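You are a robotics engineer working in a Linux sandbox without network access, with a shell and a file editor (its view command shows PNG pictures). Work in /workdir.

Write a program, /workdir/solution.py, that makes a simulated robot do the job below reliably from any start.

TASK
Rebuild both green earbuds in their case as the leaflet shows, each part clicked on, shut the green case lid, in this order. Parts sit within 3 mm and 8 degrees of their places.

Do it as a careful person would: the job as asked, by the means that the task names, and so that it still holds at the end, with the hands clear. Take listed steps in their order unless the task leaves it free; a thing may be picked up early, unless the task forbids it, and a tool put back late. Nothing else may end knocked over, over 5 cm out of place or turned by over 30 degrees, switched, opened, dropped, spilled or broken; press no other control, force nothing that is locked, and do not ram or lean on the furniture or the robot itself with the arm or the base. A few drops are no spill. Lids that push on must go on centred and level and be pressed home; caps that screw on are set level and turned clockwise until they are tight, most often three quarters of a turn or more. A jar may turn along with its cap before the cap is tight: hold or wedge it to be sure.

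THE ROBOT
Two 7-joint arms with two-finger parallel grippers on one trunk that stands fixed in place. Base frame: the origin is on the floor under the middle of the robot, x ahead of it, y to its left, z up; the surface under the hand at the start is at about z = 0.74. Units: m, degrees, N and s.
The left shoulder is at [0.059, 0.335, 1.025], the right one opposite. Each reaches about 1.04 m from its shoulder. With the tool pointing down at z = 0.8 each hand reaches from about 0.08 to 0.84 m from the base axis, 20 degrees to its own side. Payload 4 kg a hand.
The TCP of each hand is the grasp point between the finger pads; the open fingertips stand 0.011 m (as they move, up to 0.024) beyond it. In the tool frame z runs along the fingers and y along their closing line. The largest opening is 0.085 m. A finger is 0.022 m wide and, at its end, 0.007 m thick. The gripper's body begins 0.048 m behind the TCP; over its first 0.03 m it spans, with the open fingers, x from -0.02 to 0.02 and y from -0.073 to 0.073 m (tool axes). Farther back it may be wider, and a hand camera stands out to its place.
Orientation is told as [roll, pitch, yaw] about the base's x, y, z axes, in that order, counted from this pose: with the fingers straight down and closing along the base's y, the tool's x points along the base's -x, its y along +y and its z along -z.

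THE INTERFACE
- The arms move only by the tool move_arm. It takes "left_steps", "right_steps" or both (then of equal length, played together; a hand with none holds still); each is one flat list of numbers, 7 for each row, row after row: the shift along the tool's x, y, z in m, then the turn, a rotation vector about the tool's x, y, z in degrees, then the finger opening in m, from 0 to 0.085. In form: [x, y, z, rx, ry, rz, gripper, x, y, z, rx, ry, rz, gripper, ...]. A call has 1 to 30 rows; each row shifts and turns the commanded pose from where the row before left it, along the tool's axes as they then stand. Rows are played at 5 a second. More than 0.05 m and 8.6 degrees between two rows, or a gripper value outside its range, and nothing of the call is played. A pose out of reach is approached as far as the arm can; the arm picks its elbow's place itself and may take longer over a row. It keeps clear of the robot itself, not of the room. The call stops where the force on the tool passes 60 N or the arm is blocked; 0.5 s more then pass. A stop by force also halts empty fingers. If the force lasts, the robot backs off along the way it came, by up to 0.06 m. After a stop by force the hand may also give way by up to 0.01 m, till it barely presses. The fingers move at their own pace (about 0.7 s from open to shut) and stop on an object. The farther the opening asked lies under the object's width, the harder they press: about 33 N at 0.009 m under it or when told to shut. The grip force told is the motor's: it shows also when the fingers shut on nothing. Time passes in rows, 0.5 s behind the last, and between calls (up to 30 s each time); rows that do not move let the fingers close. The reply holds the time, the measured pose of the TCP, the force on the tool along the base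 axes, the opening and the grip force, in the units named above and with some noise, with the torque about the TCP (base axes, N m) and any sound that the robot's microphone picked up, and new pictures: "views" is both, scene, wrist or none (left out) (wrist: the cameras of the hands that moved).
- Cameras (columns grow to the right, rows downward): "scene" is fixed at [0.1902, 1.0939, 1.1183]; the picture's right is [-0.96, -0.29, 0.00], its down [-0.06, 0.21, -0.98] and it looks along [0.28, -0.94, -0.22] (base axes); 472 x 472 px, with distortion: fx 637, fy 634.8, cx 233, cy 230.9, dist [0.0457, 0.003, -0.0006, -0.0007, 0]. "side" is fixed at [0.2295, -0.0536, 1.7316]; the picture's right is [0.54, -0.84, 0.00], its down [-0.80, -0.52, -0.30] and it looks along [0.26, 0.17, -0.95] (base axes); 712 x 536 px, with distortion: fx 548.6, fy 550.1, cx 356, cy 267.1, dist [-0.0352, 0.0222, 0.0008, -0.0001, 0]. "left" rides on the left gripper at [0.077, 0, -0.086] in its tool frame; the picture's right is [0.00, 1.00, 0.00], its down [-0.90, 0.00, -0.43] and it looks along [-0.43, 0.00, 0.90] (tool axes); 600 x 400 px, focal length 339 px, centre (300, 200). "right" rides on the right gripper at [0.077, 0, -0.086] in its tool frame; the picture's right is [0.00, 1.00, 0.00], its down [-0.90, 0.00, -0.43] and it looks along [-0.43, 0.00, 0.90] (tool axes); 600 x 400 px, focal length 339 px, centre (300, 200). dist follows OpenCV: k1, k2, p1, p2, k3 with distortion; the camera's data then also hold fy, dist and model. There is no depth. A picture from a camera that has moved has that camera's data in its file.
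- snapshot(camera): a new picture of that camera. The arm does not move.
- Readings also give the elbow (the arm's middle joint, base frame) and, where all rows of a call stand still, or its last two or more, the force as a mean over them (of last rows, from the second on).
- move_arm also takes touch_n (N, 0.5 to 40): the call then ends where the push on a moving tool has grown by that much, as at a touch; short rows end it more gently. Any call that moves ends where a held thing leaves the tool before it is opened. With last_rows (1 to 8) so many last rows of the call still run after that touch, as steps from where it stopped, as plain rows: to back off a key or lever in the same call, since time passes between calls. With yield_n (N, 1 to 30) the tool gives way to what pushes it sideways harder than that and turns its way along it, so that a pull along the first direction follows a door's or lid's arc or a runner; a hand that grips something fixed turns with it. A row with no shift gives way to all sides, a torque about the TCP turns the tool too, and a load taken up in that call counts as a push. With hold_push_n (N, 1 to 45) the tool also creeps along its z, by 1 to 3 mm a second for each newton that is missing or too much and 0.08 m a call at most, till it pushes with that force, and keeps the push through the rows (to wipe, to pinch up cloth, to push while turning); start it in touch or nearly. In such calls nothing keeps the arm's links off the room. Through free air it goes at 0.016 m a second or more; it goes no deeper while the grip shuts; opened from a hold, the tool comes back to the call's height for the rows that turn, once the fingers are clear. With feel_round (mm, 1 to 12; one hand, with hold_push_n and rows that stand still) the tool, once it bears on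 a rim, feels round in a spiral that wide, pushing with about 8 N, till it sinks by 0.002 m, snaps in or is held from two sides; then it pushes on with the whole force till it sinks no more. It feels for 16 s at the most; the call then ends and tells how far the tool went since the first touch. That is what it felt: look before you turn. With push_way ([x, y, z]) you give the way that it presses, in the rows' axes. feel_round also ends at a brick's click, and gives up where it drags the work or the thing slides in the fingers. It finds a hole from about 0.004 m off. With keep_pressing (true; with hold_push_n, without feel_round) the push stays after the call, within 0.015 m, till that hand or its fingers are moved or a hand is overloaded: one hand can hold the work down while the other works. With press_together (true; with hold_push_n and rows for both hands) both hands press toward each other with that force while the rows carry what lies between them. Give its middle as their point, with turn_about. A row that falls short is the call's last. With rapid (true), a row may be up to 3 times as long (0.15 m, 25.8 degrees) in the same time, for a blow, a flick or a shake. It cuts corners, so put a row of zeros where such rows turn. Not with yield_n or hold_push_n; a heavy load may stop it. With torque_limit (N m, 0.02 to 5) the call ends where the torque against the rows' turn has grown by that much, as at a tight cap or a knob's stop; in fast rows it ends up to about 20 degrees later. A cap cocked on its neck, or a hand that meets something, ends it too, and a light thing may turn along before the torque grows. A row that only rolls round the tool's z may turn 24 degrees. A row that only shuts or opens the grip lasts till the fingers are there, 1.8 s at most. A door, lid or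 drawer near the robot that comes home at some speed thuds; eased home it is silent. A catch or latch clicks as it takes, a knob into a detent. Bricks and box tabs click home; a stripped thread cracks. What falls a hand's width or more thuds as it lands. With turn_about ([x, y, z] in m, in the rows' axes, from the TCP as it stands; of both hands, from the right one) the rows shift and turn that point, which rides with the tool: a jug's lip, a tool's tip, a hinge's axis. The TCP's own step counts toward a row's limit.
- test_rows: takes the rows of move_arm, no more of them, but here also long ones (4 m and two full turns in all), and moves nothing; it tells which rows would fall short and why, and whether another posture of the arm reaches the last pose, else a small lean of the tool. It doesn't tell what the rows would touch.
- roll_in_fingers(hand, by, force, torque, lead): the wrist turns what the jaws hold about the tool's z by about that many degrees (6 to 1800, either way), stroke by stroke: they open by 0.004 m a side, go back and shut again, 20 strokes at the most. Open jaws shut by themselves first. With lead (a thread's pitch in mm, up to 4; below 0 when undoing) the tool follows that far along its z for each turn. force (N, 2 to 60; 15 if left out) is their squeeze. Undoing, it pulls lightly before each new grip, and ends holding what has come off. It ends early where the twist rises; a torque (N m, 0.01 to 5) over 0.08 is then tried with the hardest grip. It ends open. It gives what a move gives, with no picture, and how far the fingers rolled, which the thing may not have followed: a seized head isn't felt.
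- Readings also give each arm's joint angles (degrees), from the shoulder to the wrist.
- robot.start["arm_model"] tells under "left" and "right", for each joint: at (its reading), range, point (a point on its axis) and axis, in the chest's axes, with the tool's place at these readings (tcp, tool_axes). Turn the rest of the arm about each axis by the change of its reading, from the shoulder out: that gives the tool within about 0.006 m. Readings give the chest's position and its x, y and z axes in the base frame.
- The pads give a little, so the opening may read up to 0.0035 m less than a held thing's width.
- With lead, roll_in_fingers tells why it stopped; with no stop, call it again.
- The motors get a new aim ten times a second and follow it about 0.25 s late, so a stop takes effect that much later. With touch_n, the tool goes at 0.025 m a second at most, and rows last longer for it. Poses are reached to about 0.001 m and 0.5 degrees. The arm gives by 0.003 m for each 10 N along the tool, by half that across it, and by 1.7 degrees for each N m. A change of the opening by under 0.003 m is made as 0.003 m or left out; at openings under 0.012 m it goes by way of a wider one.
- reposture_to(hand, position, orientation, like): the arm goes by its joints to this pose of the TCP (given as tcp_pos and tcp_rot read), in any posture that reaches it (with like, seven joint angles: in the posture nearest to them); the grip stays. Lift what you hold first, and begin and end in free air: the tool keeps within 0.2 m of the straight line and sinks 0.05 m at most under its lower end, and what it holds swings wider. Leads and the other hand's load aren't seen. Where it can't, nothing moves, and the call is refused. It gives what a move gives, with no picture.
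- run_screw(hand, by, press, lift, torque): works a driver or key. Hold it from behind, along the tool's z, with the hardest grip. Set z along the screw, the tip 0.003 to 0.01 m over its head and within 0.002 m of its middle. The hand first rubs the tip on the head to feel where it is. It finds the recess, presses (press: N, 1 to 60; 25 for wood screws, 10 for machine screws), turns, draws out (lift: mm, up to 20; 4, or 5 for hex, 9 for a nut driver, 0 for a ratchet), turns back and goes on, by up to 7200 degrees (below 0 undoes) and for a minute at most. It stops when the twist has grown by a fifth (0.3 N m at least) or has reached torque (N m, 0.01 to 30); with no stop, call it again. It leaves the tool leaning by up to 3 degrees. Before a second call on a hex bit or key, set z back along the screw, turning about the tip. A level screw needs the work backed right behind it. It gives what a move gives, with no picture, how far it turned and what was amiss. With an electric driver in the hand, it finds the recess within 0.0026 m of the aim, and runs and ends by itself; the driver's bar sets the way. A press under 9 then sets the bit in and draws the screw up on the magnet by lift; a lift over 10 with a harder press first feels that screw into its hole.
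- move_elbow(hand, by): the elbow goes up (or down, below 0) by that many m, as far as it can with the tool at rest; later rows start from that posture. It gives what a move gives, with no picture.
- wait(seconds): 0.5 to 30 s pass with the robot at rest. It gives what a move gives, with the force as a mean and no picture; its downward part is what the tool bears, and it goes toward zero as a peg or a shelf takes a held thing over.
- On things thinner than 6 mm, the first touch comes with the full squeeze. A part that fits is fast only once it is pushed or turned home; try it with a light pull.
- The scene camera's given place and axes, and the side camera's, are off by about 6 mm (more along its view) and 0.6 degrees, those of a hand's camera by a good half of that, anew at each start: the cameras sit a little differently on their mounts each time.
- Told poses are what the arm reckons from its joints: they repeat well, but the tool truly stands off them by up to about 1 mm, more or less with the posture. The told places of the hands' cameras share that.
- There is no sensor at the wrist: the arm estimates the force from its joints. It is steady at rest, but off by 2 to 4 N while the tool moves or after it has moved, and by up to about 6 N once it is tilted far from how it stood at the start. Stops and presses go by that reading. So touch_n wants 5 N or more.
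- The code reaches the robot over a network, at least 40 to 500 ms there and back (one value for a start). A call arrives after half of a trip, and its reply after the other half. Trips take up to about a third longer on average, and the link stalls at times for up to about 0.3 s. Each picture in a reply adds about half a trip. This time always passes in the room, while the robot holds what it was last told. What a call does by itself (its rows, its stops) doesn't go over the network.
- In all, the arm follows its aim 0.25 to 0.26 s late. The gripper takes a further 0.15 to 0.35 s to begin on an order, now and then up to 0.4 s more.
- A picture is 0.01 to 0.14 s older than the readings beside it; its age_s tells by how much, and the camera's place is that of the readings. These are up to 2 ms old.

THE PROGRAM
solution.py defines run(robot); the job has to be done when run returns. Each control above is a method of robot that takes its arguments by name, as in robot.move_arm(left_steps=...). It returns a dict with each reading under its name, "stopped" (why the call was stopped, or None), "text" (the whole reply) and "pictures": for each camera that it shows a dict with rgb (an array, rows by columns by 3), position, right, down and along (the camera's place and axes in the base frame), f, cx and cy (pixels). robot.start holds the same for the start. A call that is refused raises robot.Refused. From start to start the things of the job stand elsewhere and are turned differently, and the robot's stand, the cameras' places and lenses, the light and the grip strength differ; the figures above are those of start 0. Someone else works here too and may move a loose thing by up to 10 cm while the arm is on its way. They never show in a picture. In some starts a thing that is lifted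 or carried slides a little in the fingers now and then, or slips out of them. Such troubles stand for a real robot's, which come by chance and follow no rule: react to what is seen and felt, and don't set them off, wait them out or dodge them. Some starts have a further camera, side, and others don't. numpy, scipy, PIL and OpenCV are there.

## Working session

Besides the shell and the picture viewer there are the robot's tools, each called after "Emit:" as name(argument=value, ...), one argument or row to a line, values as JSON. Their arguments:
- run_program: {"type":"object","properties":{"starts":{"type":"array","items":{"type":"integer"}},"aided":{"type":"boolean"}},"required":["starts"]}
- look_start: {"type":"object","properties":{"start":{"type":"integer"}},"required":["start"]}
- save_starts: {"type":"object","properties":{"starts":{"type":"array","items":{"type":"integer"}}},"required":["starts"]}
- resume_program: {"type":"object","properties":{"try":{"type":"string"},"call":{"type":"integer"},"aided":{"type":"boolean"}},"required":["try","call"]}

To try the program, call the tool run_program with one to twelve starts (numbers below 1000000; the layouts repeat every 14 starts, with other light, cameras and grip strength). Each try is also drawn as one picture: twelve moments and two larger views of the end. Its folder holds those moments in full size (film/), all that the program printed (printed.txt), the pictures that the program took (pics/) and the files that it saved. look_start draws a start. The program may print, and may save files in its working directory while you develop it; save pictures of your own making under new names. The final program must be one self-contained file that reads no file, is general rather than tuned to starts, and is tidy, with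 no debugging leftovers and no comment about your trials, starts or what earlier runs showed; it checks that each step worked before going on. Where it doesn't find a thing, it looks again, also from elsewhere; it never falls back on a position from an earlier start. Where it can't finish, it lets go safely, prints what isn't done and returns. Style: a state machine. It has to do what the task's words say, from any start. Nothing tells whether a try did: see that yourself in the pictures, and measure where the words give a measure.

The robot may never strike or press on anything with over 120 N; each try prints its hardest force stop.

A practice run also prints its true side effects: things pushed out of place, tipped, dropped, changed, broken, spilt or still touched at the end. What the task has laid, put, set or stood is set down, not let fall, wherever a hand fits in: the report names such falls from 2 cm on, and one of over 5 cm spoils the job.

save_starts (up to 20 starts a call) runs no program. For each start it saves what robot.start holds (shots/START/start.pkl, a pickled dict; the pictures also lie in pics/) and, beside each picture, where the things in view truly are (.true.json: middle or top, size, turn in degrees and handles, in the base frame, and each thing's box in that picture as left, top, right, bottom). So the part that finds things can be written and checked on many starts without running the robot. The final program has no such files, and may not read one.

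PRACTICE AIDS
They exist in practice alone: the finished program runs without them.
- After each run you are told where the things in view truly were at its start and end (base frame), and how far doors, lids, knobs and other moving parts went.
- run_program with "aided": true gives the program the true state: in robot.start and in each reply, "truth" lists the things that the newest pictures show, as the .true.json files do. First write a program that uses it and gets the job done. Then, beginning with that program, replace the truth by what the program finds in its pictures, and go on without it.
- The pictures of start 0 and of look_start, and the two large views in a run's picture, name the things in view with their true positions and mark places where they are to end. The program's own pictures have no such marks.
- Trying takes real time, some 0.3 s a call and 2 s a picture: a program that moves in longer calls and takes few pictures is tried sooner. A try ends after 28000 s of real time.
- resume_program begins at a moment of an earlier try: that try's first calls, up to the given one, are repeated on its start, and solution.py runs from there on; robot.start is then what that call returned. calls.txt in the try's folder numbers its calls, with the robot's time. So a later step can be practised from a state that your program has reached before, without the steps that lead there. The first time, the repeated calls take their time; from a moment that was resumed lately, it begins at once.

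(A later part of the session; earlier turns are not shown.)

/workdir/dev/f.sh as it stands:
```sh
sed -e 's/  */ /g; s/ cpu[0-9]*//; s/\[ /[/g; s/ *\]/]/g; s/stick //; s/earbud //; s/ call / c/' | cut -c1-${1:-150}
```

Emit:
run_program(
  starts=[157,171,164,181,160,162,156,163,172,166],
)

```text
start 157: the program ran to its end; ended at 2486 s after 1948 calls; force stops 0; side effects: none; picture: runs/068_start157/film.png
truly, at the start (base frame, m): earbud body middle [0.701, 0.049, 0.746], turned -66.0 degrees; earbud body middle [0.51, -0.093, 0.742], turned 155.0 degrees; stick battery middle [0.606, 0.082, 0.746], turned -73.0 degrees; stem board middle [0.634, 0.015, 0.746], turned -97.0 degrees; stem lid middle [0.659, 0.007, 0.749], turned -98.0 degrees; earbud speaker middle [0.786, 0.067, 0.743], turned -172.0 degrees; earbud dome middle [0.76, -0.085, 0.747], turned 15.0 degrees; soft ear tip middle [0.702, -0.136, 0.748], turned -27.0 degrees; stick battery middle [0.578, -0.094, 0.746], turned -104.0 degrees; stem board middle [0.634, -0.183, 0.745], turned -70.0 degrees; stem lid middle [0.61, -0.143, 0.747], turned -120.0 degrees; earbud speaker middle [0.528, -0.025, 0.743], turned -53.0 degrees; earbud dome middle [0.583, 0.011, 0.751], turned 138.0 degrees; soft ear tip middle [0.569, -0.034, 0.748], turned 40.0 degrees; green case lid middle [0.711, -0.07, 0.777], turned to 106.0 degrees (shut 0.0, open 106.0); purple lead middle [0.52, -0.444, 0.742]
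truly, at the end (base frame, m): earbud body middle [0.659, -0.082, 0.751], turned -180.0 degrees; earbud body middle [0.66, -0.055, 0.751], turned -180.0 degrees; stick battery middle [0.669, -0.082, 0.753], turned 1.0 degrees; stem board middle [0.669, -0.082, 0.756], turned 1.0 degrees; stem lid middle [0.669, -0.082, 0.756], turned -179.0 degrees; earbud speaker middle [0.646, -0.083, 0.754], turned 172.0 degrees; earbud dome middle [0.647, -0.082, 0.761], turned 15.0 degrees; soft ear tip middle [0.647, -0.082, 0.767], turned 72.0 degrees; stick battery middle [0.669, -0.055, 0.753], turned -1.0 degrees; stem board middle [0.669, -0.055, 0.756], turned 1.0 degrees; stem lid middle [0.669, -0.055, 0.756], turned 0.0 degrees; earbud speaker middle [0.647, -0.056, 0.754], turned -54.0 degrees; earbud dome middle [0.647, -0.055, 0.761], turned -165.0 degrees; soft ear tip middle [0.647, -0.055, 0.767], turned 25.0 degrees; green case lid middle [0.659, -0.069, 0.768], turned to -0.0 degrees (shut 0.0, open 106.0); purple lead middle [0.52, -0.444, 0.742]
truly, parts that move: green case lid turns from 0 (shut) to 106 (open) degrees: 106 at the start, 0 to 106 on the way, -0 at the end
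bring: the part slipped from the fingers
grasp: the right arm fell short
grasp: the part slipped from the fingers
grasp: the part slipped from the fingers
grasp: the part slipped from the fingers
insert: the part slipped from the fingers
Both earbuds are built and the lid is shut.

start 171: the program ran to its end; ended at 2039 s after 1640 calls; force stops 0; side effects: none; picture: runs/068_start171/film.png
truly, at the start (base frame, m): earbud body middle [0.701, 0.049, 0.746], turned -66.0 degrees; earbud body middle [0.51, -0.093, 0.742], turned 155.0 degrees; stick battery middle [0.606, 0.082, 0.746], turned -73.0 degrees; stem board middle [0.634, 0.015, 0.746], turned -97.0 degrees; stem lid middle [0.659, 0.007, 0.749], turned -98.0 degrees; earbud speaker middle [0.786, 0.067, 0.743], turned -172.0 degrees; earbud dome middle [0.76, -0.085, 0.747], turned 15.0 degrees; soft ear tip middle [0.702, -0.136, 0.748], turned -27.0 degrees; stick battery middle [0.578, -0.094, 0.746], turned -104.0 degrees; stem board middle [0.634, -0.183, 0.745], turned -70.0 degrees; stem lid middle [0.61, -0.143, 0.747], turned -120.0 degrees; earbud speaker middle [0.528, -0.025, 0.743], turned -53.0 degrees; earbud dome middle [0.583, 0.011, 0.751], turned 138.0 degrees; soft ear tip middle [0.569, -0.034, 0.748], turned 40.0 degrees; green case lid middle [0.711, -0.07, 0.777], turned to 106.0 degrees (shut 0.0, open 106.0); purple lead middle [0.52, -0.444, 0.742]
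truly, at the end (base frame, m): earbud body middle [0.66, -0.083, 0.751], turned -180.0 degrees; earbud body middle [0.66, -0.056, 0.751], turned -180.0 degrees; stick battery middle [0.669, -0.083, 0.753], turned 0.0 degrees; stem board middle [0.669, -0.083, 0.756], turned -179.0 degrees; stem lid middle [0.669, -0.083, 0.756], turned 0.0 degrees; earbud speaker middle [0.647, -0.083, 0.755], turned -35.0 degrees; earbud dome middle [0.647, -0.083, 0.761], turned 29.0 degrees; soft ear tip middle [0.647, -0.083, 0.767], turned 70.0 degrees; stick battery middle [0.67, -0.056, 0.753], turned 0.0 degrees; stem board middle [0.67, -0.056, 0.756], turned 180.0 degrees; stem lid middle [0.669, -0.056, 0.756], turned 0.0 degrees; earbud speaker middle [0.648, -0.055, 0.754], turned -54.0 degrees; earbud dome middle [0.647, -0.056, 0.761], turned -165.0 degrees; soft ear tip middle [0.647, -0.056, 0.767], turned 36.0 degrees; green case lid middle [0.659, -0.069, 0.768], turned to -0.0 degrees (shut 0.0, open 106.0); purple lead middle [0.52, -0.444, 0.742]
truly, parts that move: green case lid turns from 0 (shut) to 106 (open) degrees: 106 at the start, -0 to 106 on the way, -0 at the end
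set_down: the part slipped from the fingers
insert: the stem lid does not click
grasp: the fingers missed the stem lid
grasp: the part slipped from the fingers
Both earbuds are built and the lid is shut.

start 164: the program ran to its end; ended at 2383 s after 1398 calls; force stops 0; side effects: none; picture: runs/068_start164/film.png
truly, at the start (base frame, m): earbud body middle [0.525, 0.133, 0.745], turned 107.0 degrees; earbud body middle [0.458, -0.024, 0.742], turned 177.0 degrees; stick battery middle [0.54, -0.014, 0.746], turned -94.0 degrees; stem board middle [0.549, 0.06, 0.745], turned -101.0 degrees; stem lid middle [0.603, 0.036, 0.747], turned -73.0 degrees; earbud speaker middle [0.475, -0.132, 0.743], turned -125.0 degrees; earbud dome middle [0.587, 0.086, 0.751], turned -66.0 degrees; soft ear tip middle [0.62, 0.151, 0.744], turned 133.0 degrees; stick battery middle [0.641, -0.177, 0.746], turned -95.0 degrees; stem board middle [0.586, -0.151, 0.747], turned -107.0 degrees; stem lid middle [0.606, -0.219, 0.747], turned -85.0 degrees; earbud speaker middle [0.562, -0.277, 0.743], turned 132.0 degrees; earbud dome middle [0.538, -0.165, 0.751], turned -137.0 degrees; soft ear tip middle [0.413, -0.159, 0.744], turned -97.0 degrees; green case lid middle [0.661, -0.07, 0.777], turned to 106.0 degrees (shut 0.0, open 106.0); green earbud case middle [0.608, -0.07, 0.748], turned -90.0 degrees
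truly, at the end (base frame, m): earbud body middle [0.61, -0.056, 0.751], turned -180.0 degrees; earbud body middle [0.61, -0.084, 0.751], turned -180.0 degrees; stick battery middle [0.62, -0.056, 0.753], turned -180.0 degrees; stem board middle [0.62, -0.056, 0.756], turned 180.0 degrees; stem lid middle [0.62, -0.056, 0.756], turned 0.0 degrees; earbud speaker middle [0.598, -0.056, 0.755], turned -125.0 degrees; earbud dome middle [0.598, -0.056, 0.761], turned -67.0 degrees; soft ear tip middle [0.597, -0.084, 0.767], turned 141.0 degrees; stick battery middle [0.62, -0.084, 0.753], turned 0.0 degrees; stem board middle [0.62, -0.084, 0.756], turned 0.0 degrees; stem lid middle [0.619, -0.084, 0.756], turned 1.0 degrees; earbud speaker middle [0.597, -0.084, 0.755], turned 134.0 degrees; earbud dome middle [0.597, -0.084, 0.761], turned 138.0 degrees; soft ear tip middle [0.598, -0.056, 0.767], turned -99.0 degrees; green case lid middle [0.609, -0.07, 0.768], turned to -0.0 degrees (shut 0.0, open 106.0); purple lead middle [0.47, -0.444, 0.742]
truly, parts that move: green case lid turns from 0 (shut) to 106 (open) degrees: 106 at the start, -0 to 106 on the way, -0 at the end
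bring: the stem board has slid in the fingers
bring: the part slipped from the fingers
Both earbuds are built and the lid is shut.

start 181: the program ran to its end; ended at 3953 s after 2704 calls; force stops 0; side effects: none; picture: runs/068_start181/film.png
truly, at the start (base frame, m): earbud body middle [0.676, -0.035, 0.746], turned 134.0 degrees; earbud body middle [0.439, -0.122, 0.742], turned 116.0 degrees; stick battery middle [0.536, -0.033, 0.746], turned -75.0 degrees; stem board middle [0.611, -0.007, 0.748], turned -93.0 degrees; stem lid middle [0.624, 0.054, 0.747], turned -120.0 degrees; earbud speaker middle [0.567, 0.084, 0.747], turned 113.0 degrees; earbud dome middle [0.666, 0.153, 0.747], turned 172.0 degrees; soft ear tip middle [0.504, 0.151, 0.744], turned 115.0 degrees; stick battery middle [0.539, -0.233, 0.746], turned -89.0 degrees; stem board middle [0.566, -0.176, 0.749], turned -67.0 degrees; stem lid middle [0.619, -0.208, 0.747], turned -58.0 degrees; earbud speaker middle [0.746, -0.115, 0.743], turned 102.0 degrees; earbud dome middle [0.537, 0.018, 0.751], turned -5.0 degrees; soft ear tip middle [0.556, -0.115, 0.748], turned -102.0 degrees; green case lid middle [0.661, -0.07, 0.777], turned to 106.0 degrees (shut 0.0, open 106.0); purple wide plug middle [0.58, -0.418, 0.744], turned -90.0 degrees
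truly, at the end (base frame, m): earbud body middle [0.61, -0.056, 0.751], turned 180.0 degrees; earbud body middle [0.61, -0.083, 0.751], turned 180.0 degrees; stick battery middle [0.62, -0.083, 0.753], turned 0.0 degrees; stem board middle [0.62, -0.083, 0.756], turned -179.0 degrees; stem lid middle [0.619, -0.057, 0.756], turned -1.0 degrees; earbud speaker middle [0.598, -0.083, 0.755], turned -178.0 degrees; earbud dome middle [0.597, -0.056, 0.761], turned 169.0 degrees; soft ear tip middle [0.598, -0.083, 0.767], turned 108.0 degrees; stick battery middle [0.62, -0.057, 0.753], turned -1.0 degrees; stem board middle [0.62, -0.057, 0.756], turned -1.0 degrees; stem lid middle [0.62, -0.083, 0.756], turned 0.0 degrees; earbud speaker middle [0.597, -0.056, 0.755], turned 130.0 degrees; earbud dome middle [0.598, -0.083, 0.761], turned 70.0 degrees; soft ear tip middle [0.597, -0.056, 0.767], turned -107.0 degrees; green case lid middle [0.609, -0.07, 0.768], turned to -0.0 degrees (shut 0.0, open 106.0); purple lead middle [0.47, -0.444, 0.742]
truly, parts that move: green case lid turns from 0 (shut) to 106 (open) degrees: 106 at the start, -0 to 106 on the way, -0 at the end
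bring: the earbud body has slid in the fingers
grasp: the fingers missed the earbud body
grasp: the part slipped from the fingers
grasp: the part slipped from the fingers
grasp: the part slipped from the fingers
grasp: the part slipped from the fingers
grasp: the part slipped from the fingers
set_down: the part slipped from the fingers
grasp: the fingers did not come down on the floor
grasp: the fingers did not come down on the floor
bring: the earbud body has slid in the fingers
bring: the earbud body has slid in the fingers
study: the earbud body is not where it was seen
bring: the earbud body has slid in the fingers
study: the earbud body is not where it was seen
No earbud body is in sight.
study: there is no good view of the speaker
bring: the ear tip has slid in the fingers
Both earbuds are built and the lid is shut.

start 160: the program ran to its end; ended at 1820 s after 1246 calls; force stops 0; side effects: none; picture: runs/068_start160/film.png
truly, at the start (base frame, m): earbud body middle [0.548, 0.001, 0.746], turned -165.0 degrees; earbud body middle [0.464, 0.113, 0.742], turned -85.0 degrees; stick battery middle [0.644, -0.009, 0.746], turned -113.0 degrees; stem board middle [0.619, 0.091, 0.745], turned -102.0 degrees; stem lid middle [0.641, 0.044, 0.747], turned -96.0 degrees; earbud speaker middle [0.699, -0.037, 0.743], turned -84.0 degrees; earbud dome middle [0.402, -0.025, 0.747], turned 165.0 degrees; soft ear tip middle [0.54, -0.058, 0.748], turned -157.0 degrees; stick battery middle [0.529, -0.187, 0.747], turned -87.0 degrees; stem board middle [0.598, -0.132, 0.747], turned -83.0 degrees; stem lid middle [0.643, -0.193, 0.747], turned -104.0 degrees; earbud speaker middle [0.697, -0.29, 0.743], turned -58.0 degrees; earbud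 dome middle [0.458, -0.042, 0.747], turned 27.0 degrees; soft ear tip middle [0.533, -0.122, 0.748], turned -130.0 degrees; green case lid middle [0.661, -0.07, 0.777], turned to 106.0 degrees (shut 0.0, open 106.0); green earbud case middle [0.608, -0.07, 0.748], turned -90.0 degrees
truly, at the end (base frame, m): earbud body middle [0.61, -0.082, 0.751], turned -180.0 degrees; earbud body middle [0.61, -0.055, 0.751], turned 180.0 degrees; stick battery middle [0.62, -0.082, 0.753], turned 0.0 degrees; stem board middle [0.62, -0.082, 0.756], turned -180.0 degrees; stem lid middle [0.62, -0.082, 0.756], turned -179.0 degrees; earbud speaker middle [0.598, -0.083, 0.755], turned -81.0 degrees; earbud dome middle [0.598, -0.083, 0.761], turned 166.0 degrees; soft ear tip middle [0.598, -0.083, 0.767], turned -156.0 degrees; stick battery middle [0.619, -0.056, 0.753], turned 180.0 degrees; stem board middle [0.619, -0.056, 0.756], turned 0.0 degrees; stem lid middle [0.619, -0.056, 0.756], turned -1.0 degrees; earbud speaker middle [0.597, -0.055, 0.755], turned -58.0 degrees; earbud dome middle [0.597, -0.055, 0.761], turned 27.0 degrees; soft ear tip middle [0.597, -0.055, 0.767], turned -131.0 degrees; green case lid middle [0.609, -0.069, 0.768], turned to -0.0 degrees (shut 0.0, open 106.0); purple lead middle [0.47, -0.444, 0.742]
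truly, parts that move: green case lid turns from 0 (shut) to 106 (open) degrees: 106 at the start, -0 to 106 on the way, -0 at the end
study: the stem board is not where it was seen
Both earbuds are built and the lid is shut.

start 162: the program ran to its end; ended at 2533 s after 1673 calls; force stops 0; side effects: none; picture: runs/068_start162/film.png
truly, at the start (base frame, m): earbud body middle [0.483, -0.179, 0.746], turned -30.0 degrees; earbud body middle [0.375, 0.013, 0.742], turned -54.0 degrees; stick battery middle [0.491, -0.081, 0.746], turned -69.0 degrees; stem board middle [0.519, -0.061, 0.745], turned -81.0 degrees; stem lid middle [0.554, -0.038, 0.748], turned -69.0 degrees; earbud speaker middle [0.36, 0.101, 0.743], turned 106.0 degrees; earbud dome middle [0.652, -0.198, 0.747], turned -170.0 degrees; soft ear tip middle [0.602, -0.028, 0.748], turned 118.0 degrees; stick battery middle [0.602, -0.226, 0.746], turned -57.0 degrees; stem board middle [0.537, -0.196, 0.747], turned -80.0 degrees; stem lid middle [0.587, -0.273, 0.747], turned -81.0 degrees; earbud speaker middle [0.404, -0.344, 0.743], turned 94.0 degrees; earbud dome middle [0.595, 0.034, 0.751], turned 25.0 degrees; soft ear tip middle [0.492, 0.005, 0.748], turned 27.0 degrees; green case lid middle [0.611, -0.12, 0.777], turned to 106.0 degrees (shut 0.0, open 106.0); green earbud case middle [0.558, -0.12, 0.748], turned -90.0 degrees
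truly, at the end (base frame, m): earbud body middle [0.56, -0.106, 0.751], turned -180.0 degrees; earbud body middle [0.561, -0.133, 0.751], turned -180.0 degrees; stick battery middle [0.569, -0.105, 0.753], turned 0.0 degrees; stem board middle [0.569, -0.105, 0.756], turned 180.0 degrees; stem lid middle [0.569, -0.105, 0.756], turned -180.0 degrees; earbud speaker middle [0.547, -0.105, 0.754], turned 105.0 degrees; earbud dome middle [0.547, -0.106, 0.761], turned -170.0 degrees; soft ear tip middle [0.547, -0.106, 0.767], turned 123.0 degrees; stick battery middle [0.57, -0.133, 0.753], turned 1.0 degrees; stem board middle [0.57, -0.133, 0.756], turned 1.0 degrees; stem lid middle [0.57, -0.133, 0.756], turned 0.0 degrees; earbud speaker middle [0.548, -0.133, 0.755], turned 94.0 degrees; earbud dome middle [0.548, -0.133, 0.761], turned 25.0 degrees; soft ear tip middle [0.548, -0.133, 0.767], turned -167.0 degrees; green case lid middle [0.559, -0.119, 0.768], turned to -0.0 degrees (shut 0.0, open 106.0); purple lead middle [0.42, -0.494, 0.742]
truly, parts that move: green case lid turns from 0 (shut) to 106 (open) degrees: 106 at the start, -0 to 106 on the way, -0 at the end
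grasp: the fingers missed the earbud body
grasp: the fingers missed the stem board
grasp: the fingers missed the stem board
grasp: the part slipped from the fingers
grasp: the part slipped from the fingers
grasp: the part slipped from the fingers
Both earbuds are built and the lid is shut.

start 156: the program ran to its end; ended at 2229 s after 1374 calls; force stops 0; side effects: none; picture: runs/068_start156/film.png
truly, at the start (base frame, m): earbud body middle [0.639, 0.098, 0.745], turned -34.0 degrees; earbud body middle [0.65, 0.257, 0.742], turned 164.0 degrees; stick battery middle [0.531, 0.089, 0.746], turned -69.0 degrees; stem board middle [0.516, 0.186, 0.745], turned -78.0 degrees; stem lid middle [0.599, 0.183, 0.747], turned -104.0 degrees; earbud speaker middle [0.412, 0.099, 0.743], turned 166.0 degrees; earbud dome middle [0.594, -0.081, 0.751], turned 101.0 degrees; soft ear tip middle [0.397, 0.156, 0.744], turned -42.0 degrees; stick battery middle [0.477, -0.054, 0.746], turned -82.0 degrees; stem board middle [0.531, -0.029, 0.746], turned -108.0 degrees; stem lid middle [0.546, -0.127, 0.747], turned -85.0 degrees; earbud speaker middle [0.591, -0.231, 0.743], turned -107.0 degrees; earbud dome middle [0.417, -0.142, 0.747], turned 17.0 degrees; soft ear tip middle [0.495, 0.114, 0.748], turned -7.0 degrees; green case lid middle [0.611, 0.03, 0.777], turned to 106.0 degrees (shut 0.0, open 106.0); purple wide plug middle [0.531, -0.318, 0.744], turned -90.0 degrees
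truly, at the end (base frame, m): earbud body middle [0.56, 0.017, 0.751], turned -179.0 degrees; earbud body middle [0.56, 0.044, 0.751], turned 180.0 degrees; stick battery middle [0.569, 0.044, 0.753], turned 0.0 degrees; stem board middle [0.569, 0.044, 0.756], turned 179.0 degrees; stem lid middle [0.569, 0.017, 0.756], turned -179.0 degrees; earbud speaker middle [0.547, 0.045, 0.754], turned 166.0 degrees; earbud dome middle [0.547, 0.017, 0.761], turned 102.0 degrees; soft ear tip middle [0.547, 0.044, 0.767], turned -38.0 degrees; stick battery middle [0.569, 0.017, 0.753], turned -179.0 degrees; stem board middle [0.569, 0.017, 0.756], turned -179.0 degrees; stem lid middle [0.569, 0.044, 0.756], turned 180.0 degrees; earbud speaker middle [0.547, 0.016, 0.754], turned -105.0 degrees; earbud dome middle [0.547, 0.044, 0.761], turned 13.0 degrees; soft ear tip middle [0.547, 0.017, 0.767], turned -81.0 degrees; green case lid middle [0.559, 0.03, 0.768], turned to -0.0 degrees (shut 0.0, open 106.0); orange lead middle [0.42, -0.462, 0.742]
truly, parts that move: green case lid turns from 0 (shut) to 106 (open) degrees: 106 at the start, 0 to 106 on the way, -0 at the end
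insert: the stem lid does not find its seat
Both earbuds are built and the lid is shut.

start 163: the program ran to its end; ended at 2039 s after 1560 calls; force stops 0; side effects: none; picture: runs/068_start163/film.png
truly, at the start (base frame, m): earbud body middle [0.388, -0.018, 0.742], turned -6.0 degrees; earbud body middle [0.617, 0.182, 0.746], turned -27.0 degrees; stick battery middle [0.534, 0.149, 0.749], turned -105.0 degrees; stem board middle [0.479, 0.073, 0.745], turned -113.0 degrees; stem lid middle [0.491, 0.132, 0.747], turned -90.0 degrees; earbud speaker middle [0.586, 0.137, 0.747], turned -1.0 degrees; earbud dome middle [0.456, 0.118, 0.751], turned 41.0 degrees; soft ear tip middle [0.585, 0.309, 0.744], turned -71.0 degrees; stick battery middle [0.48, -0.037, 0.747], turned -89.0 degrees; stem board middle [0.55, 0.008, 0.747], turned -103.0 degrees; stem lid middle [0.496, 0.011, 0.747], turned -88.0 degrees; earbud speaker middle [0.403, 0.145, 0.743], turned -54.0 degrees; earbud dome middle [0.556, -0.148, 0.747], turned -108.0 degrees; soft ear tip middle [0.603, -0.059, 0.748], turned -163.0 degrees; green case lid middle [0.611, 0.08, 0.777], turned to 106.0 degrees (shut 0.0, open 106.0); purple wide plug middle [0.531, -0.268, 0.744], turned -90.0 degrees
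truly, at the end (base frame, m): earbud body middle [0.56, 0.094, 0.751], turned -180.0 degrees; earbud body middle [0.56, 0.067, 0.751], turned -179.0 degrees; stick battery middle [0.569, 0.067, 0.753], turned 179.0 degrees; stem board middle [0.569, 0.094, 0.756], turned -180.0 degrees; stem lid middle [0.569, 0.094, 0.756], turned 0.0 degrees; earbud speaker middle [0.547, 0.066, 0.754], turned -137.0 degrees; earbud dome middle [0.547, 0.094, 0.761], turned -137.0 degrees; soft ear tip middle [0.547, 0.094, 0.767], turned -72.0 degrees; stick battery middle [0.569, 0.094, 0.753], turned -1.0 degrees; stem board middle [0.569, 0.067, 0.756], turned 0.0 degrees; stem lid middle [0.569, 0.067, 0.756], turned 0.0 degrees; earbud speaker middle [0.547, 0.094, 0.754], turned -55.0 degrees; earbud dome middle [0.547, 0.067, 0.761], turned -107.0 degrees; soft ear tip middle [0.547, 0.067, 0.767], turned -164.0 degrees; green case lid middle [0.559, 0.08, 0.768], turned to -0.0 degrees (shut 0.0, open 106.0); orange lead middle [0.42, -0.412, 0.742]
truly, parts that move: green case lid turns from 0 (shut) to 106 (open) degrees: 106 at the start, -0 to 106 on the way, -0 at the end
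grasp: the fingers did not come down on the floor
bring: the ear tip has slid in the fingers
Both earbuds are built and the lid is shut.

start 172: the program ran to its end; ended at 2153 s after 1559 calls; force stops 0; side effects: none; picture: runs/068_start172/film.png
truly, at the start (base frame, m): earbud body middle [0.661, -0.15, 0.742], turned 86.0 degrees; earbud body middle [0.457, -0.092, 0.746], turned -18.0 degrees; stick battery middle [0.594, 0.142, 0.746], turned -105.0 degrees; stem board middle [0.504, 0.141, 0.745], turned -70.0 degrees; stem lid middle [0.568, 0.235, 0.747], turned -111.0 degrees; earbud speaker middle [0.624, 0.139, 0.747], turned 4.0 degrees; earbud dome middle [0.495, 0.099, 0.751], turned 70.0 degrees; soft ear tip middle [0.455, 0.054, 0.748], turned -99.0 degrees; stick battery middle [0.539, 0.018, 0.748], turned -64.0 degrees; stem board middle [0.519, -0.024, 0.747], turned -102.0 degrees; stem lid middle [0.581, -0.043, 0.747], turned -99.0 degrees; earbud speaker middle [0.423, 0.051, 0.743], turned 140.0 degrees; earbud dome middle [0.47, 0.015, 0.751], turned 121.0 degrees; soft ear tip middle [0.419, 0.102, 0.744], turned -80.0 degrees; green case lid middle [0.611, 0.08, 0.777], turned to 106.0 degrees (shut 0.0, open 106.0); purple wide plug middle [0.531, -0.268, 0.744], turned -90.0 degrees
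truly, at the end (base frame, m): earbud body middle [0.558, 0.066, 0.751], turned 179.0 degrees; earbud body middle [0.479, 0.14, 0.746], turned -180.0 degrees; stick battery middle [0.568, 0.066, 0.753], turned -1.0 degrees; stem board middle [0.488, 0.14, 0.751], turned 179.0 degrees; stem lid middle [0.613, 0.179, 0.747], turned -100.0 degrees; earbud speaker middle [0.624, 0.139, 0.747], turned 4.0 degrees; earbud dome middle [0.495, 0.099, 0.751], turned 70.0 degrees; soft ear tip middle [0.455, 0.054, 0.748], turned -99.0 degrees; stick battery middle [0.488, 0.14, 0.748], turned 1.0 degrees; stem board middle [0.568, 0.066, 0.756], turned -1.0 degrees; stem lid middle [0.488, 0.14, 0.751], turned 0.0 degrees; earbud speaker middle [0.423, 0.051, 0.743], turned 140.0 degrees; earbud dome middle [0.47, 0.015, 0.751], turned 121.0 degrees; soft ear tip middle [0.419, 0.102, 0.744], turned -80.0 degrees; green case lid middle [0.611, 0.08, 0.777], turned to 106.0 degrees (shut 0.0, open 106.0); orange lead middle [0.42, -0.412, 0.742]
truly, parts that move: green case lid turns from 0 (shut) to 106 (open) degrees: 106 at the start, 105.6 to 106 on the way, 106 at the end
study: the dome is not where it was seen
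insert: the stem lid does not click
grasp: the fingers missed the stem lid
grasp: the fingers missed the stem lid
grasp: the fingers missed the stem lid
grasp: the fingers missed the stem lid
grasp: the fingers missed the stem lid
grasp: the fingers missed the stem lid
take_out: the fingers missed the stem lid
grasp: the fingers missed the stem lid
grasp: the fingers missed the stem lid
grasp: the fingers missed the stem lid
take_out: the fingers missed the stem lid
take_out: the fingers missed the stem lid
grasp: the fingers missed the stem lid
grasp: the fingers missed the stem lid
take_out: the fingers missed the stem lid
grasp: the fingers missed the stem lid
take_out: the fingers missed the stem lid
take_out: the fingers missed the stem lid
take_out: the fingers missed the stem lid
take_out: the fingers missed the stem lid
take_out: the fingers missed the stem lid
take_out: the fingers missed the stem lid
grasp: the fingers missed the stem lid
Not done: the stem lid of the left earbud.
Not done: the stem lid of the right earbud.
Not done: the speaker of the left earbud.
Not done: the speaker of the right earbud.
Not done: the dome of the left earbud.
Not done: the dome of the right earbud.
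Not done: the ear tip of the left earbud.
Not done: the ear tip of the right earbud.
Not done: shutting the lid.

start 166: the program ran to its end; ended at 1955 s after 1496 calls; force stops 0; side effects: none; picture: runs/068_start166/film.png
truly, at the start (base frame, m): earbud body middle [0.621, -0.124, 0.746], turned -54.0 degrees; earbud body middle [0.653, 0.215, 0.742], turned -178.0 degrees; stick battery middle [0.522, 0.042, 0.746], turned -65.0 degrees; stem board middle [0.485, 0.006, 0.745], turned -115.0 degrees; stem lid middle [0.577, 0.107, 0.747], turned -65.0 degrees; earbud speaker middle [0.657, 0.083, 0.743], turned 101.0 degrees; earbud dome middle [0.504, -0.09, 0.751], turned -19.0 degrees; soft ear tip middle [0.484, -0.151, 0.748], turned 130.0 degrees; stick battery middle [0.549, -0.092, 0.748], turned -117.0 degrees; stem board middle [0.576, -0.102, 0.746], turned -89.0 degrees; stem lid middle [0.585, -0.179, 0.747], turned -90.0 degrees; earbud speaker middle [0.374, -0.024, 0.743], turned 80.0 degrees; earbud dome middle [0.622, 0.133, 0.751], turned -169.0 degrees; soft ear tip middle [0.656, -0.252, 0.744], turned -7.0 degrees; green case lid middle [0.611, -0.02, 0.777], turned to 106.0 degrees (shut 0.0, open 106.0); green earbud case middle [0.558, -0.02, 0.748], turned -90.0 degrees
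truly, at the end (base frame, m): earbud body middle [0.559, -0.033, 0.751], turned 179.0 degrees; earbud body middle [0.56, -0.005, 0.751], turned 180.0 degrees; stick battery middle [0.569, -0.033, 0.753], turned -1.0 degrees; stem board middle [0.57, -0.005, 0.756], turned -180.0 degrees; stem lid middle [0.568, -0.033, 0.756], turned 180.0 degrees; earbud speaker middle [0.546, -0.033, 0.755], turned 101.0 degrees; earbud dome middle [0.546, -0.033, 0.761], turned -17.0 degrees; soft ear tip middle [0.547, -0.005, 0.767], turned -144.0 degrees; stick battery middle [0.57, -0.005, 0.753], turned 0.0 degrees; stem board middle [0.569, -0.033, 0.756], turned 180.0 degrees; stem lid middle [0.569, -0.005, 0.756], turned 0.0 degrees; earbud speaker middle [0.547, -0.005, 0.755], turned 80.0 degrees; earbud dome middle [0.547, -0.005, 0.761], turned -166.0 degrees; soft ear tip middle [0.546, -0.033, 0.767], turned -8.0 degrees; green case lid middle [0.558, -0.019, 0.768], turned to -0.0 degrees (shut 0.0, open 106.0); purple lead middle [0.42, -0.394, 0.742]
truly, parts that move: green case lid turns from 0 (shut) to 106 (open) degrees: 106 at the start, 0 to 106 on the way, -0 at the end
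grasp: the stick battery has moved
grasp: the stem lid has moved
grasp: the ear tip has moved
Both earbuds are built and the lid is shut.
```

```bash
cd /workdir; for s in 172 171; do grep -B16 -A12 "does not click" runs/068_start$s/log.txt | grep -v "outline\|shifted" | sh dev/f.sh 140 | head -34; echo; done; grep -B14 -A3 "does not find its seat" runs/068_start156/log.txt | grep -v "outline\|shifted" | sh dev/f.sh 140; grep -h SHORT runs/068_*/log.txt | cut -c1-520
```

```text
 touch [-59.6 -19.9 3.6] y-0 p0 f2.2 o17.9 g0 
 jaws 3.0 [-59.5 -19.9 4.9] y-0 p0 f0.7 o9.5 g17 
bring r stem lid c785 t1068 mem296
 inhand [-0.4 0.9] pic121 [-74.1 -40.8 39.8]
insert r stem lid c791 t1074 mem296
 touch [11.9 13.4 13.8] y0 p-0 f3.6 o9.5 g16 
 touch [12.6 -13.7 16.2] y0 p-0 f2.0 o9.5 g17 
 touch [12.5 -13.2 12.7] y0 p-0 f3.5 o9.5 g16 
 touch [12.8 14.1 16.1] y0 p-0 f2.9 o9.5 g16 
 touch [12.5 14.7 13.7] y0 p-0 f4.3 o9.5 g16 
 heard pop, snap c832 [12.6 15. 12.4] y0 p-0 f7.0
 press [12.8 15.1 11.8] y0 p-0 f14.8 o9.5 g16 
!! insert: the stem lid does not click
recover r stem lid c835 t1141 mem296
put_aside r stem lid c836 t1143 mem296
set_down r stem lid c838 t1144 mem296
 touch [-68.6 60.7 7.4] y-0 p0 f4.3 o9.5 g16 
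 heard snap c844 [-69.5 59.8 6.4] y-0 p0 f0.4
 jaws 20.0 [-69.4 59.9 6.7] y-0 p0 f0.5 o19.9 g0 
inspect r stem lid c846 t1156 mem296
 fallen stem lid [8.1 10.5 16.4] y18 t8 s147 m1.00 pic127 
 grip left [-10.5 4.4 15.2] y198 p0 o17.5 sq6.1 floor None held [19.9 0.3 1.8] -> [-48.9 60.2 7.3] y0 p0
grasp l stem lid c861 t1175 mem296
 jaws 6.1 [-10.3 4.3 13.9] y198 p-0 f2.2 o6.4 g0 
!! grasp: the fingers missed the stem lid

study r stem lid c651 t816 mem294
 seen stem lid [-47.8 -73.5 7.] y60 t0 s196 m0.97 True 3 pic106 
 grip right [-47.8 -73.5 5.3] y-120 p0 o18.0 sq3.0 floor 744.0 held [0. 0. 1.3] -> False
grasp r stem lid c666 t830 mem294
 touch [-47.7 -73.4 3.8] y-120 p-0 f2.0 o17.5 g0 
 jaws 3.0 [-48. -73.3 5.3] y-120 p-0 f1.3 o10.0 g26 
bring r stem lid c683 t853 mem294
 inhand [-0.2 1.6] pic108 [-74.2 -40. 39.3]
insert r stem lid c689 t861 mem294
 touch [13.1 14.1 13.3] y0 p-0 f5.0 o9.5 g26 
 touch [12.5 -12.5 16.] y0 p0 f2.9 o9.5 g25 
 dab True 2 [12.5 -13.3 15.2] y0 p0 f3.4 o9.5 g25 
 press [12.8 -12.5 13.2] y0 p-0 f15.0 o9.5 g25 
!! insert: the stem lid does not click
recover r stem lid c718 t900 mem294
put_aside r stem lid c719 t902 mem294
set_down r stem lid c721 t903 mem294
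 touch [-59.1 0.3 3.7] y0 p-1 f2.0 o9.5 g25 
 jaws 20.0 [-58.6 0.3 3.6] y0 p-1 f0.7 o20.0 g0 
inspect r stem lid c730 t915 mem294
 fallen stem lid [-59. 0.5 9.] y3 t13 s14 m1.00 pic113 
survey r stem lid c743 t927 mem294
 found eaker[42 -64]1.0; eaker[-131 46]0.9; m lid[-60 2]0.9; dome[102 -14]0.8; r tip[-89 36]0.8; dome[-75 81]0.8; m lid[2 80]0.7; eaker[128 
study r stem lid c777 t955 mem302
 seen stem lid [-58.9 1.1 7.] y0 t0 s192 m0.97 True 3 pic125 
 grip right [-58.9 1.1 5.3] y0 p0 o18.0 sq3.0 floor 744.0 held [0. 0. 1.3] -> False

 grip left [41.1 152.4 5.3] y76 p0 o18.0 sq3.0 floor 744.0 held [0. 0. 1.3] -> False
grasp l stem lid c628 t1015 mem256
 touch [41.7 152.5 3.6] y76 p0 f1.6 o17.6 g0 
 jaws 3.0 [41.3 152.5 5.] y76 p-0 f-1.7 o9.6 g30 
bring l stem lid c643 t1041 mem256
 inhand [0.6 2.] pic95 [-72.6 -40.5 39.7]
insert l stem lid c649 t1050 mem256
 touch [12.7 12.7 16.7] y-0 p-0 f3.1 o9.6 g30 
 touch [12.1 12.6 12.7] y-0 p-0 f1.7 o9.6 g30 
 touch [13.2 -14.7 16.3] y-0 p-0 f3.4 o9.6 g30 
 dab False 45 [12.6 -13. 16.4] y-0 p-0 f4.6 o9.6 g30 
!! insert: the stem lid does not find its seat
recover l stem lid c735 t1227 mem256
put_aside l stem lid c736 t1228 mem256
set_down l stem lid c738 t1230 mem256
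    SHORT [ 47.6 115.3  25.2] y-82 p22 [ 35.  115.8  37.9] y-42 p-1 [30.6, 83.1, -38.3, 2.1, 38.9, 94.2, 106.0] time: 346.6 left_tcp_pos: [0.3486, 0.4484, 1.0008] left_tcp_rot: [-0.1, -0.1, 0.1] left_wrist_force: [1.5, 0.1, 2.6] left_moment: [0.09, 0.13, 0.0] left_opening: 0.0847 left_grip_force: 0.0 left_joint angles: [-86.2, 34.8, -97.2, 110.0, 35.4, 77.6, 158.7] left_elbow: [0.0629, 0.5659, 1.3741] right_tcp_pos: [0.6922, 0.046, 0.8025
```

```bash
cd /workdir && wc -l src/*.py && cat src/a_hand.py
```

```text
  252 src/a_hand.py
  224 src/b_things.py
  561 src/c_see.py
  311 src/d_plan.py
  572 src/e_job.py
 1920 total
"""Rebuilds two earbuds in their case, step by step as on the leaflet, and shuts the lid.

Lengths are in mm and angles in degrees. A pose of a hand is (x, y, z, yaw, pitch): the point
between the shut fingertips, the turn about the vertical and the lean about the closing line.
"""
from collections import namedtuple
from functools import lru_cache
from itertools import product

import cv2
import numpy as np
from scipy.ndimage import gaussian_filter1d
from scipy.optimize import least_squares, minimize
from scipy.spatial import ConvexHull
from scipy.spatial.transform import Rotation

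# ---------------------------------------------------------------------------------- the hands

TIP = 24.6                  # shut fingertips beyond the TCP
PAD_HALF, PAD_THICK, FINGER_THICK = 11.0, 6.6, 13.0
WIDE_OPEN = 85.0
SHOULDER = np.array([59.0, 335.0, 1025.0])
WRIST_BEHIND, ARM_REACH = 335.0, (300.0, 722.0)
USUAL_POSTURE = np.array([-10.0, 30.0, -45.0, 83.0, 21.0, 75.0, 145.0])
YAW_RANGE = (-20.0, 285.0)  # of the left hand; the right one mirrors it
UP = np.array([0.0, 0.0, 1.0])
STILL = [0.0] * 6
DABS = np.array(list(product(np.arange(-2, 2.1, 0.2), repeat=2)))


class Setback(Exception):
    """A step did not go as meant; the text tells what was seen or felt."""


def spin(axis, degrees):
    return Rotation.from_euler(axis, degrees, degrees=True).as_matrix()


def unit(vectors):
    return vectors / np.maximum(np.linalg.norm(vectors, axis=-1, keepdims=True), 1e-9)


def wrap(degrees, period=360.0):
    return (degrees + period / 2) % period - period / 2


def attitude(yaw, pitch=0.0):
    """The tool's axes. A negative pitch lowers the side that bears the camera."""
    c, s = np.cos(np.radians(yaw)), np.sin(np.radians(yaw))
    a, b = np.cos(np.radians(pitch)), np.sin(np.radians(pitch))
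    return np.array([[-c * a, -s, -c * b], [-s * a, c, -s * b], [b, 0.0, -a]])


def turn_between(axes, new_axes):
    return Rotation.from_matrix(axes.T @ new_axes).as_rotvec(degrees=True)


def pose_at(point, yaw, pitch=0.0):
    return np.array([*point, yaw, pitch], float)


def shifted(pose, by):
    return pose + [*by, 0.0, 0.0]


def at_least(pose, height):
    return shifted(pose, max(0.0, height - pose[2]) * UP)


def drawn_back(opening):
    """How far the fingertips fall back along their arc at this opening."""
    return 57.15 - np.sqrt(57.15 ** 2 - (opening / 2 - 5.8) ** 2)


def between(start, end, step, turn=8.2):
    """Evenly spaced poses after start, up to end, that one row each can reach."""
    span = end - start
    count = int(max(np.linalg.norm(span[:3]) / step, (abs(span[3]) + abs(span[4])) / turn)) + 1
    return [start + span * i / count for i in range(1, count + 1)]


class Hand:
    def __init__(self, robot, side):
        self.robot, self.side = robot, side
        self.sign = 1 if side == 'left' else -1
        self.shoulder = SHOULDER * [1, self.sign, 1]
        self.asked = WIDE_OPEN
        self.clicks = 0     # catches heard to take, less those heard to let go
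        self.sunk = 0.0     # how far the aim lies under the fingertips while they bear on something
        self.read(robot.start)
        picture = robot.start['pictures'][side]
        self.told_lens_axes = self.axes.T @ picture_axes(picture)
        self.lens_axes = self.told_lens_axes
        self.lens_place = self.axes.T @ (1000 * np.array(picture['position']) - self.pose[:3])

    def read(self, reply):
        self.reply = reply
        self.axes = spin('xyz', reply[self.side + '_tcp_rot']) @ attitude(0)
        self.tcp = 1000 * np.array(reply[self.side + '_tcp_pos'])
        yaw = np.degrees(np.arctan2(-self.axes[0, 1], self.axes[1, 1]))
        pitch = np.degrees(np.arctan2(self.axes[2, 0], -self.axes[2, 2]))
        self.pose = pose_at(self.tcp + TIP * self.axes[:, 2], self.own_yaw(yaw), pitch)
        self.push = reply[self.side + '_wrist_force'][2]
        self.opening = 1000 * reply[self.side + '_opening']
        self.squeeze = reply[self.side + '_grip_force']
        heard = str(reply.get('heard'))
        self.clicks += heard.count('snap') + heard.count('click') - heard.count('pop')

    def own_yaw(self, yaw):
        """The same heading, counted along the wrist's range."""
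        middle = self.sign * np.mean(YAW_RANGE)
        return middle + wrap(yaw - middle)

    def has_usual_posture(self):
        return np.abs(self.reply[self.side + '_joint angles'] - USUAL_POSTURE).max() < 75

    def take_usual_posture(self, place):
        self.read(self.robot.reposture_to(hand=self.side, position=((place + TIP * UP) / 1000).tolist(),
                                          orientation=[0, 0, 0], like=USUAL_POSTURE.tolist()))

    def reaches(self, pose):
        wrist = pose[:3] - WRIST_BEHIND * attitude(*pose[3:])[:, 2]
        return (YAW_RANGE[0] <= self.sign * pose[3] <= YAW_RANGE[1]
                and ARM_REACH[0] < np.linalg.norm(wrist - self.shoulder) < ARM_REACH[1])

    def is_near(self, point):
        """Whether the hand gets to this place on the bench without leaning."""
        return np.hypot(*(point - self.shoulder)[:2]) < ARM_REACH[1] - 25

    def can(self, poses):
        """Asks the robot whether the arm would get through these poses."""
        rows = [row for row in self.rows(poses, 400.0, 80.0) if row is not STILL]
        return len(rows) <= 30 and 'every row is in reach' in self.robot.test_rows(**self.steps(rows))['text']

    def rows(self, poses, step, turn=8.2):
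        """Rows through the poses, with a rest at each so that no corner is cut."""
        rows, last, tcp, axes = [], self.pose, self.tcp, self.axes
        for goal in poses:
            for last in between(last, goal, step, turn):
                new_axes = attitude(*last[3:])
                new_tcp = last[:3] - TIP * new_axes[:, 2]
                rows.append([*(axes.T @ (new_tcp - tcp)), *turn_between(axes, new_axes)])
                tcp, axes = new_tcp, new_axes
            rows.append(STILL)
        return rows

    def steps(self, rows):
        flat = [(*np.divide(row[:3], 1000), *row[3:], self.asked / 1000) for row in rows]
        return {self.side + '_steps': [float(value) for row in flat for value in row]}

    def play(self, rows, **options):
        """Plays the rows; tells whether they ran to their end."""
        for first in range(0, len(rows), 30):
            self.read(self.robot.move_arm(**self.steps(rows[first:first + 30]), **options))
            if 'left the tool' in str(self.reply['stopped']):
                raise Setback('the part slipped from the fingers')
            if self.reply['stopped']:
                return False
        return True

    def go(self, *poses, step=36.0):
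        self.ease()
        if not self.play(self.rows(poses, step)):
            raise Setback(self.reply['stopped'])
        if np.linalg.norm((self.pose - poses[-1])[:3]) > 5:
            raise Setback(f'the {self.side} arm fell short')

    def settle(self, pose, across=0.35, along=0.35):
        """Comes at the pose again and again: each arrival scatters, and tiny steps are lost."""
        self.ease()
        if np.abs(pose - self.pose).max() > 1.5:
            self.go(pose, step=12.0)
        for attempt in range(12):
            miss = pose - self.pose
            if np.hypot(*miss[:2]) < across and abs(miss[2]) < along and np.abs(miss[3:]).max() < 0.6:
                return
            turn = turn_between(self.axes, attitude(*pose[3:]))
            gain = max(0.35, 0.8 / (attempt + 1)) if np.abs(miss[:3]).max() < 0.8 else 0.9
            rise = self.axes.T @ (2.5 * UP)
            ran = self.play([[*(rise + gain * self.axes.T @ miss[:3]), *(gain * turn)], [*-rise, 0, 0, 0], STILL])
            if not ran or self.push > 13:
                raise Setback(f'something is in the way of the {self.side} hand')

    def sink(self, depth, rows=1, **options):
        """Lowers the aim, whether or not the fingers can follow; tells whether it got there."""
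        aim = self.pose[2] - self.sunk - depth
        ran = self.play([[*(self.axes.T @ (-depth / rows * UP)), 0, 0, 0]] * rows + [STILL] * 2, **options)
        self.sunk = (self.pose[2] - aim) * ran
        return ran

    def touch(self, gap):
        """Goes down onto what is expected that far below, and bears on it lightly."""
        self.ease()
        bottom = self.pose[2] - gap - 6
        for _ in range(3):
            depth = self.pose[2] - bottom
            if self.sunk < 0.6 and depth > 2:
                self.sink(depth, int(depth), touch_n=6)
                self.sink(1.3 - self.sunk)

    def dab(self, level):
        """Dabs down at spots round this one, the likeliest first, until the fingertips get under the level."""
        spots, odds = self.pose[:2] + DABS, np.exp(-np.sum(DABS ** 2, 1))
        rise = self.axes.T @ (2.2 * UP)
        for _ in range(45):
            if self.pose[2] < level or self.clicks > 0:
                return True
            odds *= 1 - 0.85 * np.exp(-5 * np.sum((spots - self.pose[:2]) ** 2, 1))
            shift = self.axes.T @ [*(spots[np.argmax(odds)] - self.pose[:2]), 0]
            aim, steps = self.pose[2] - 2.2, (2 * rise, 0.8 * shift + rise, -rise, -rise, (self.sunk / 2.2 - 2) * rise)
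            self.play([[*step, 0, 0, 0] for step in steps] + [STILL] * 2)
            self.sunk = self.pose[2] - aim
            if self.sunk < 1.3:
                self.touch(self.pose[2] - level)
        return False

    def drag(self, goal):
        """Slides toward the goal while bearing down lightly, and follows what is underneath as it sinks."""
        for pose in between(self.pose, goal, 2.5, 4.0):
            aim = pose_at([*pose[:2], self.pose[2] - 1.2], *pose[3:])
            self.play(self.rows([shifted(aim, self.sunk * UP)], 2.5) + [STILL])
            self.sunk = self.pose[2] - aim[2]

    def press(self, force):
        """Bears down harder step by step, until something snaps or the force is reached."""
        for _ in range(int(force / 2) + 3):
            if self.clicks > 0 or self.push > force:
                break
            self.sink(1.6)

    def ease(self):
        """Takes the aim back up to where the fingers are."""
        if self.sunk > 0.5:
            self.sink(-self.sunk)
        self.sunk = 0.0

    def holds(self):
        return self.squeeze > 2.0 and self.opening > 1.5

    def jaws(self, opening):
        self.asked = opening
        self.play([STILL])
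        self.play([STILL] * 2)

    def picture(self):
        self.play([STILL], views='wrist')
        return self.reply['pictures'][self.side]


def picture_axes(picture):
    axes = np.array([picture['right'], picture['down'], picture['along']]).T
    return Rotation.from_matrix(axes).as_matrix()
```

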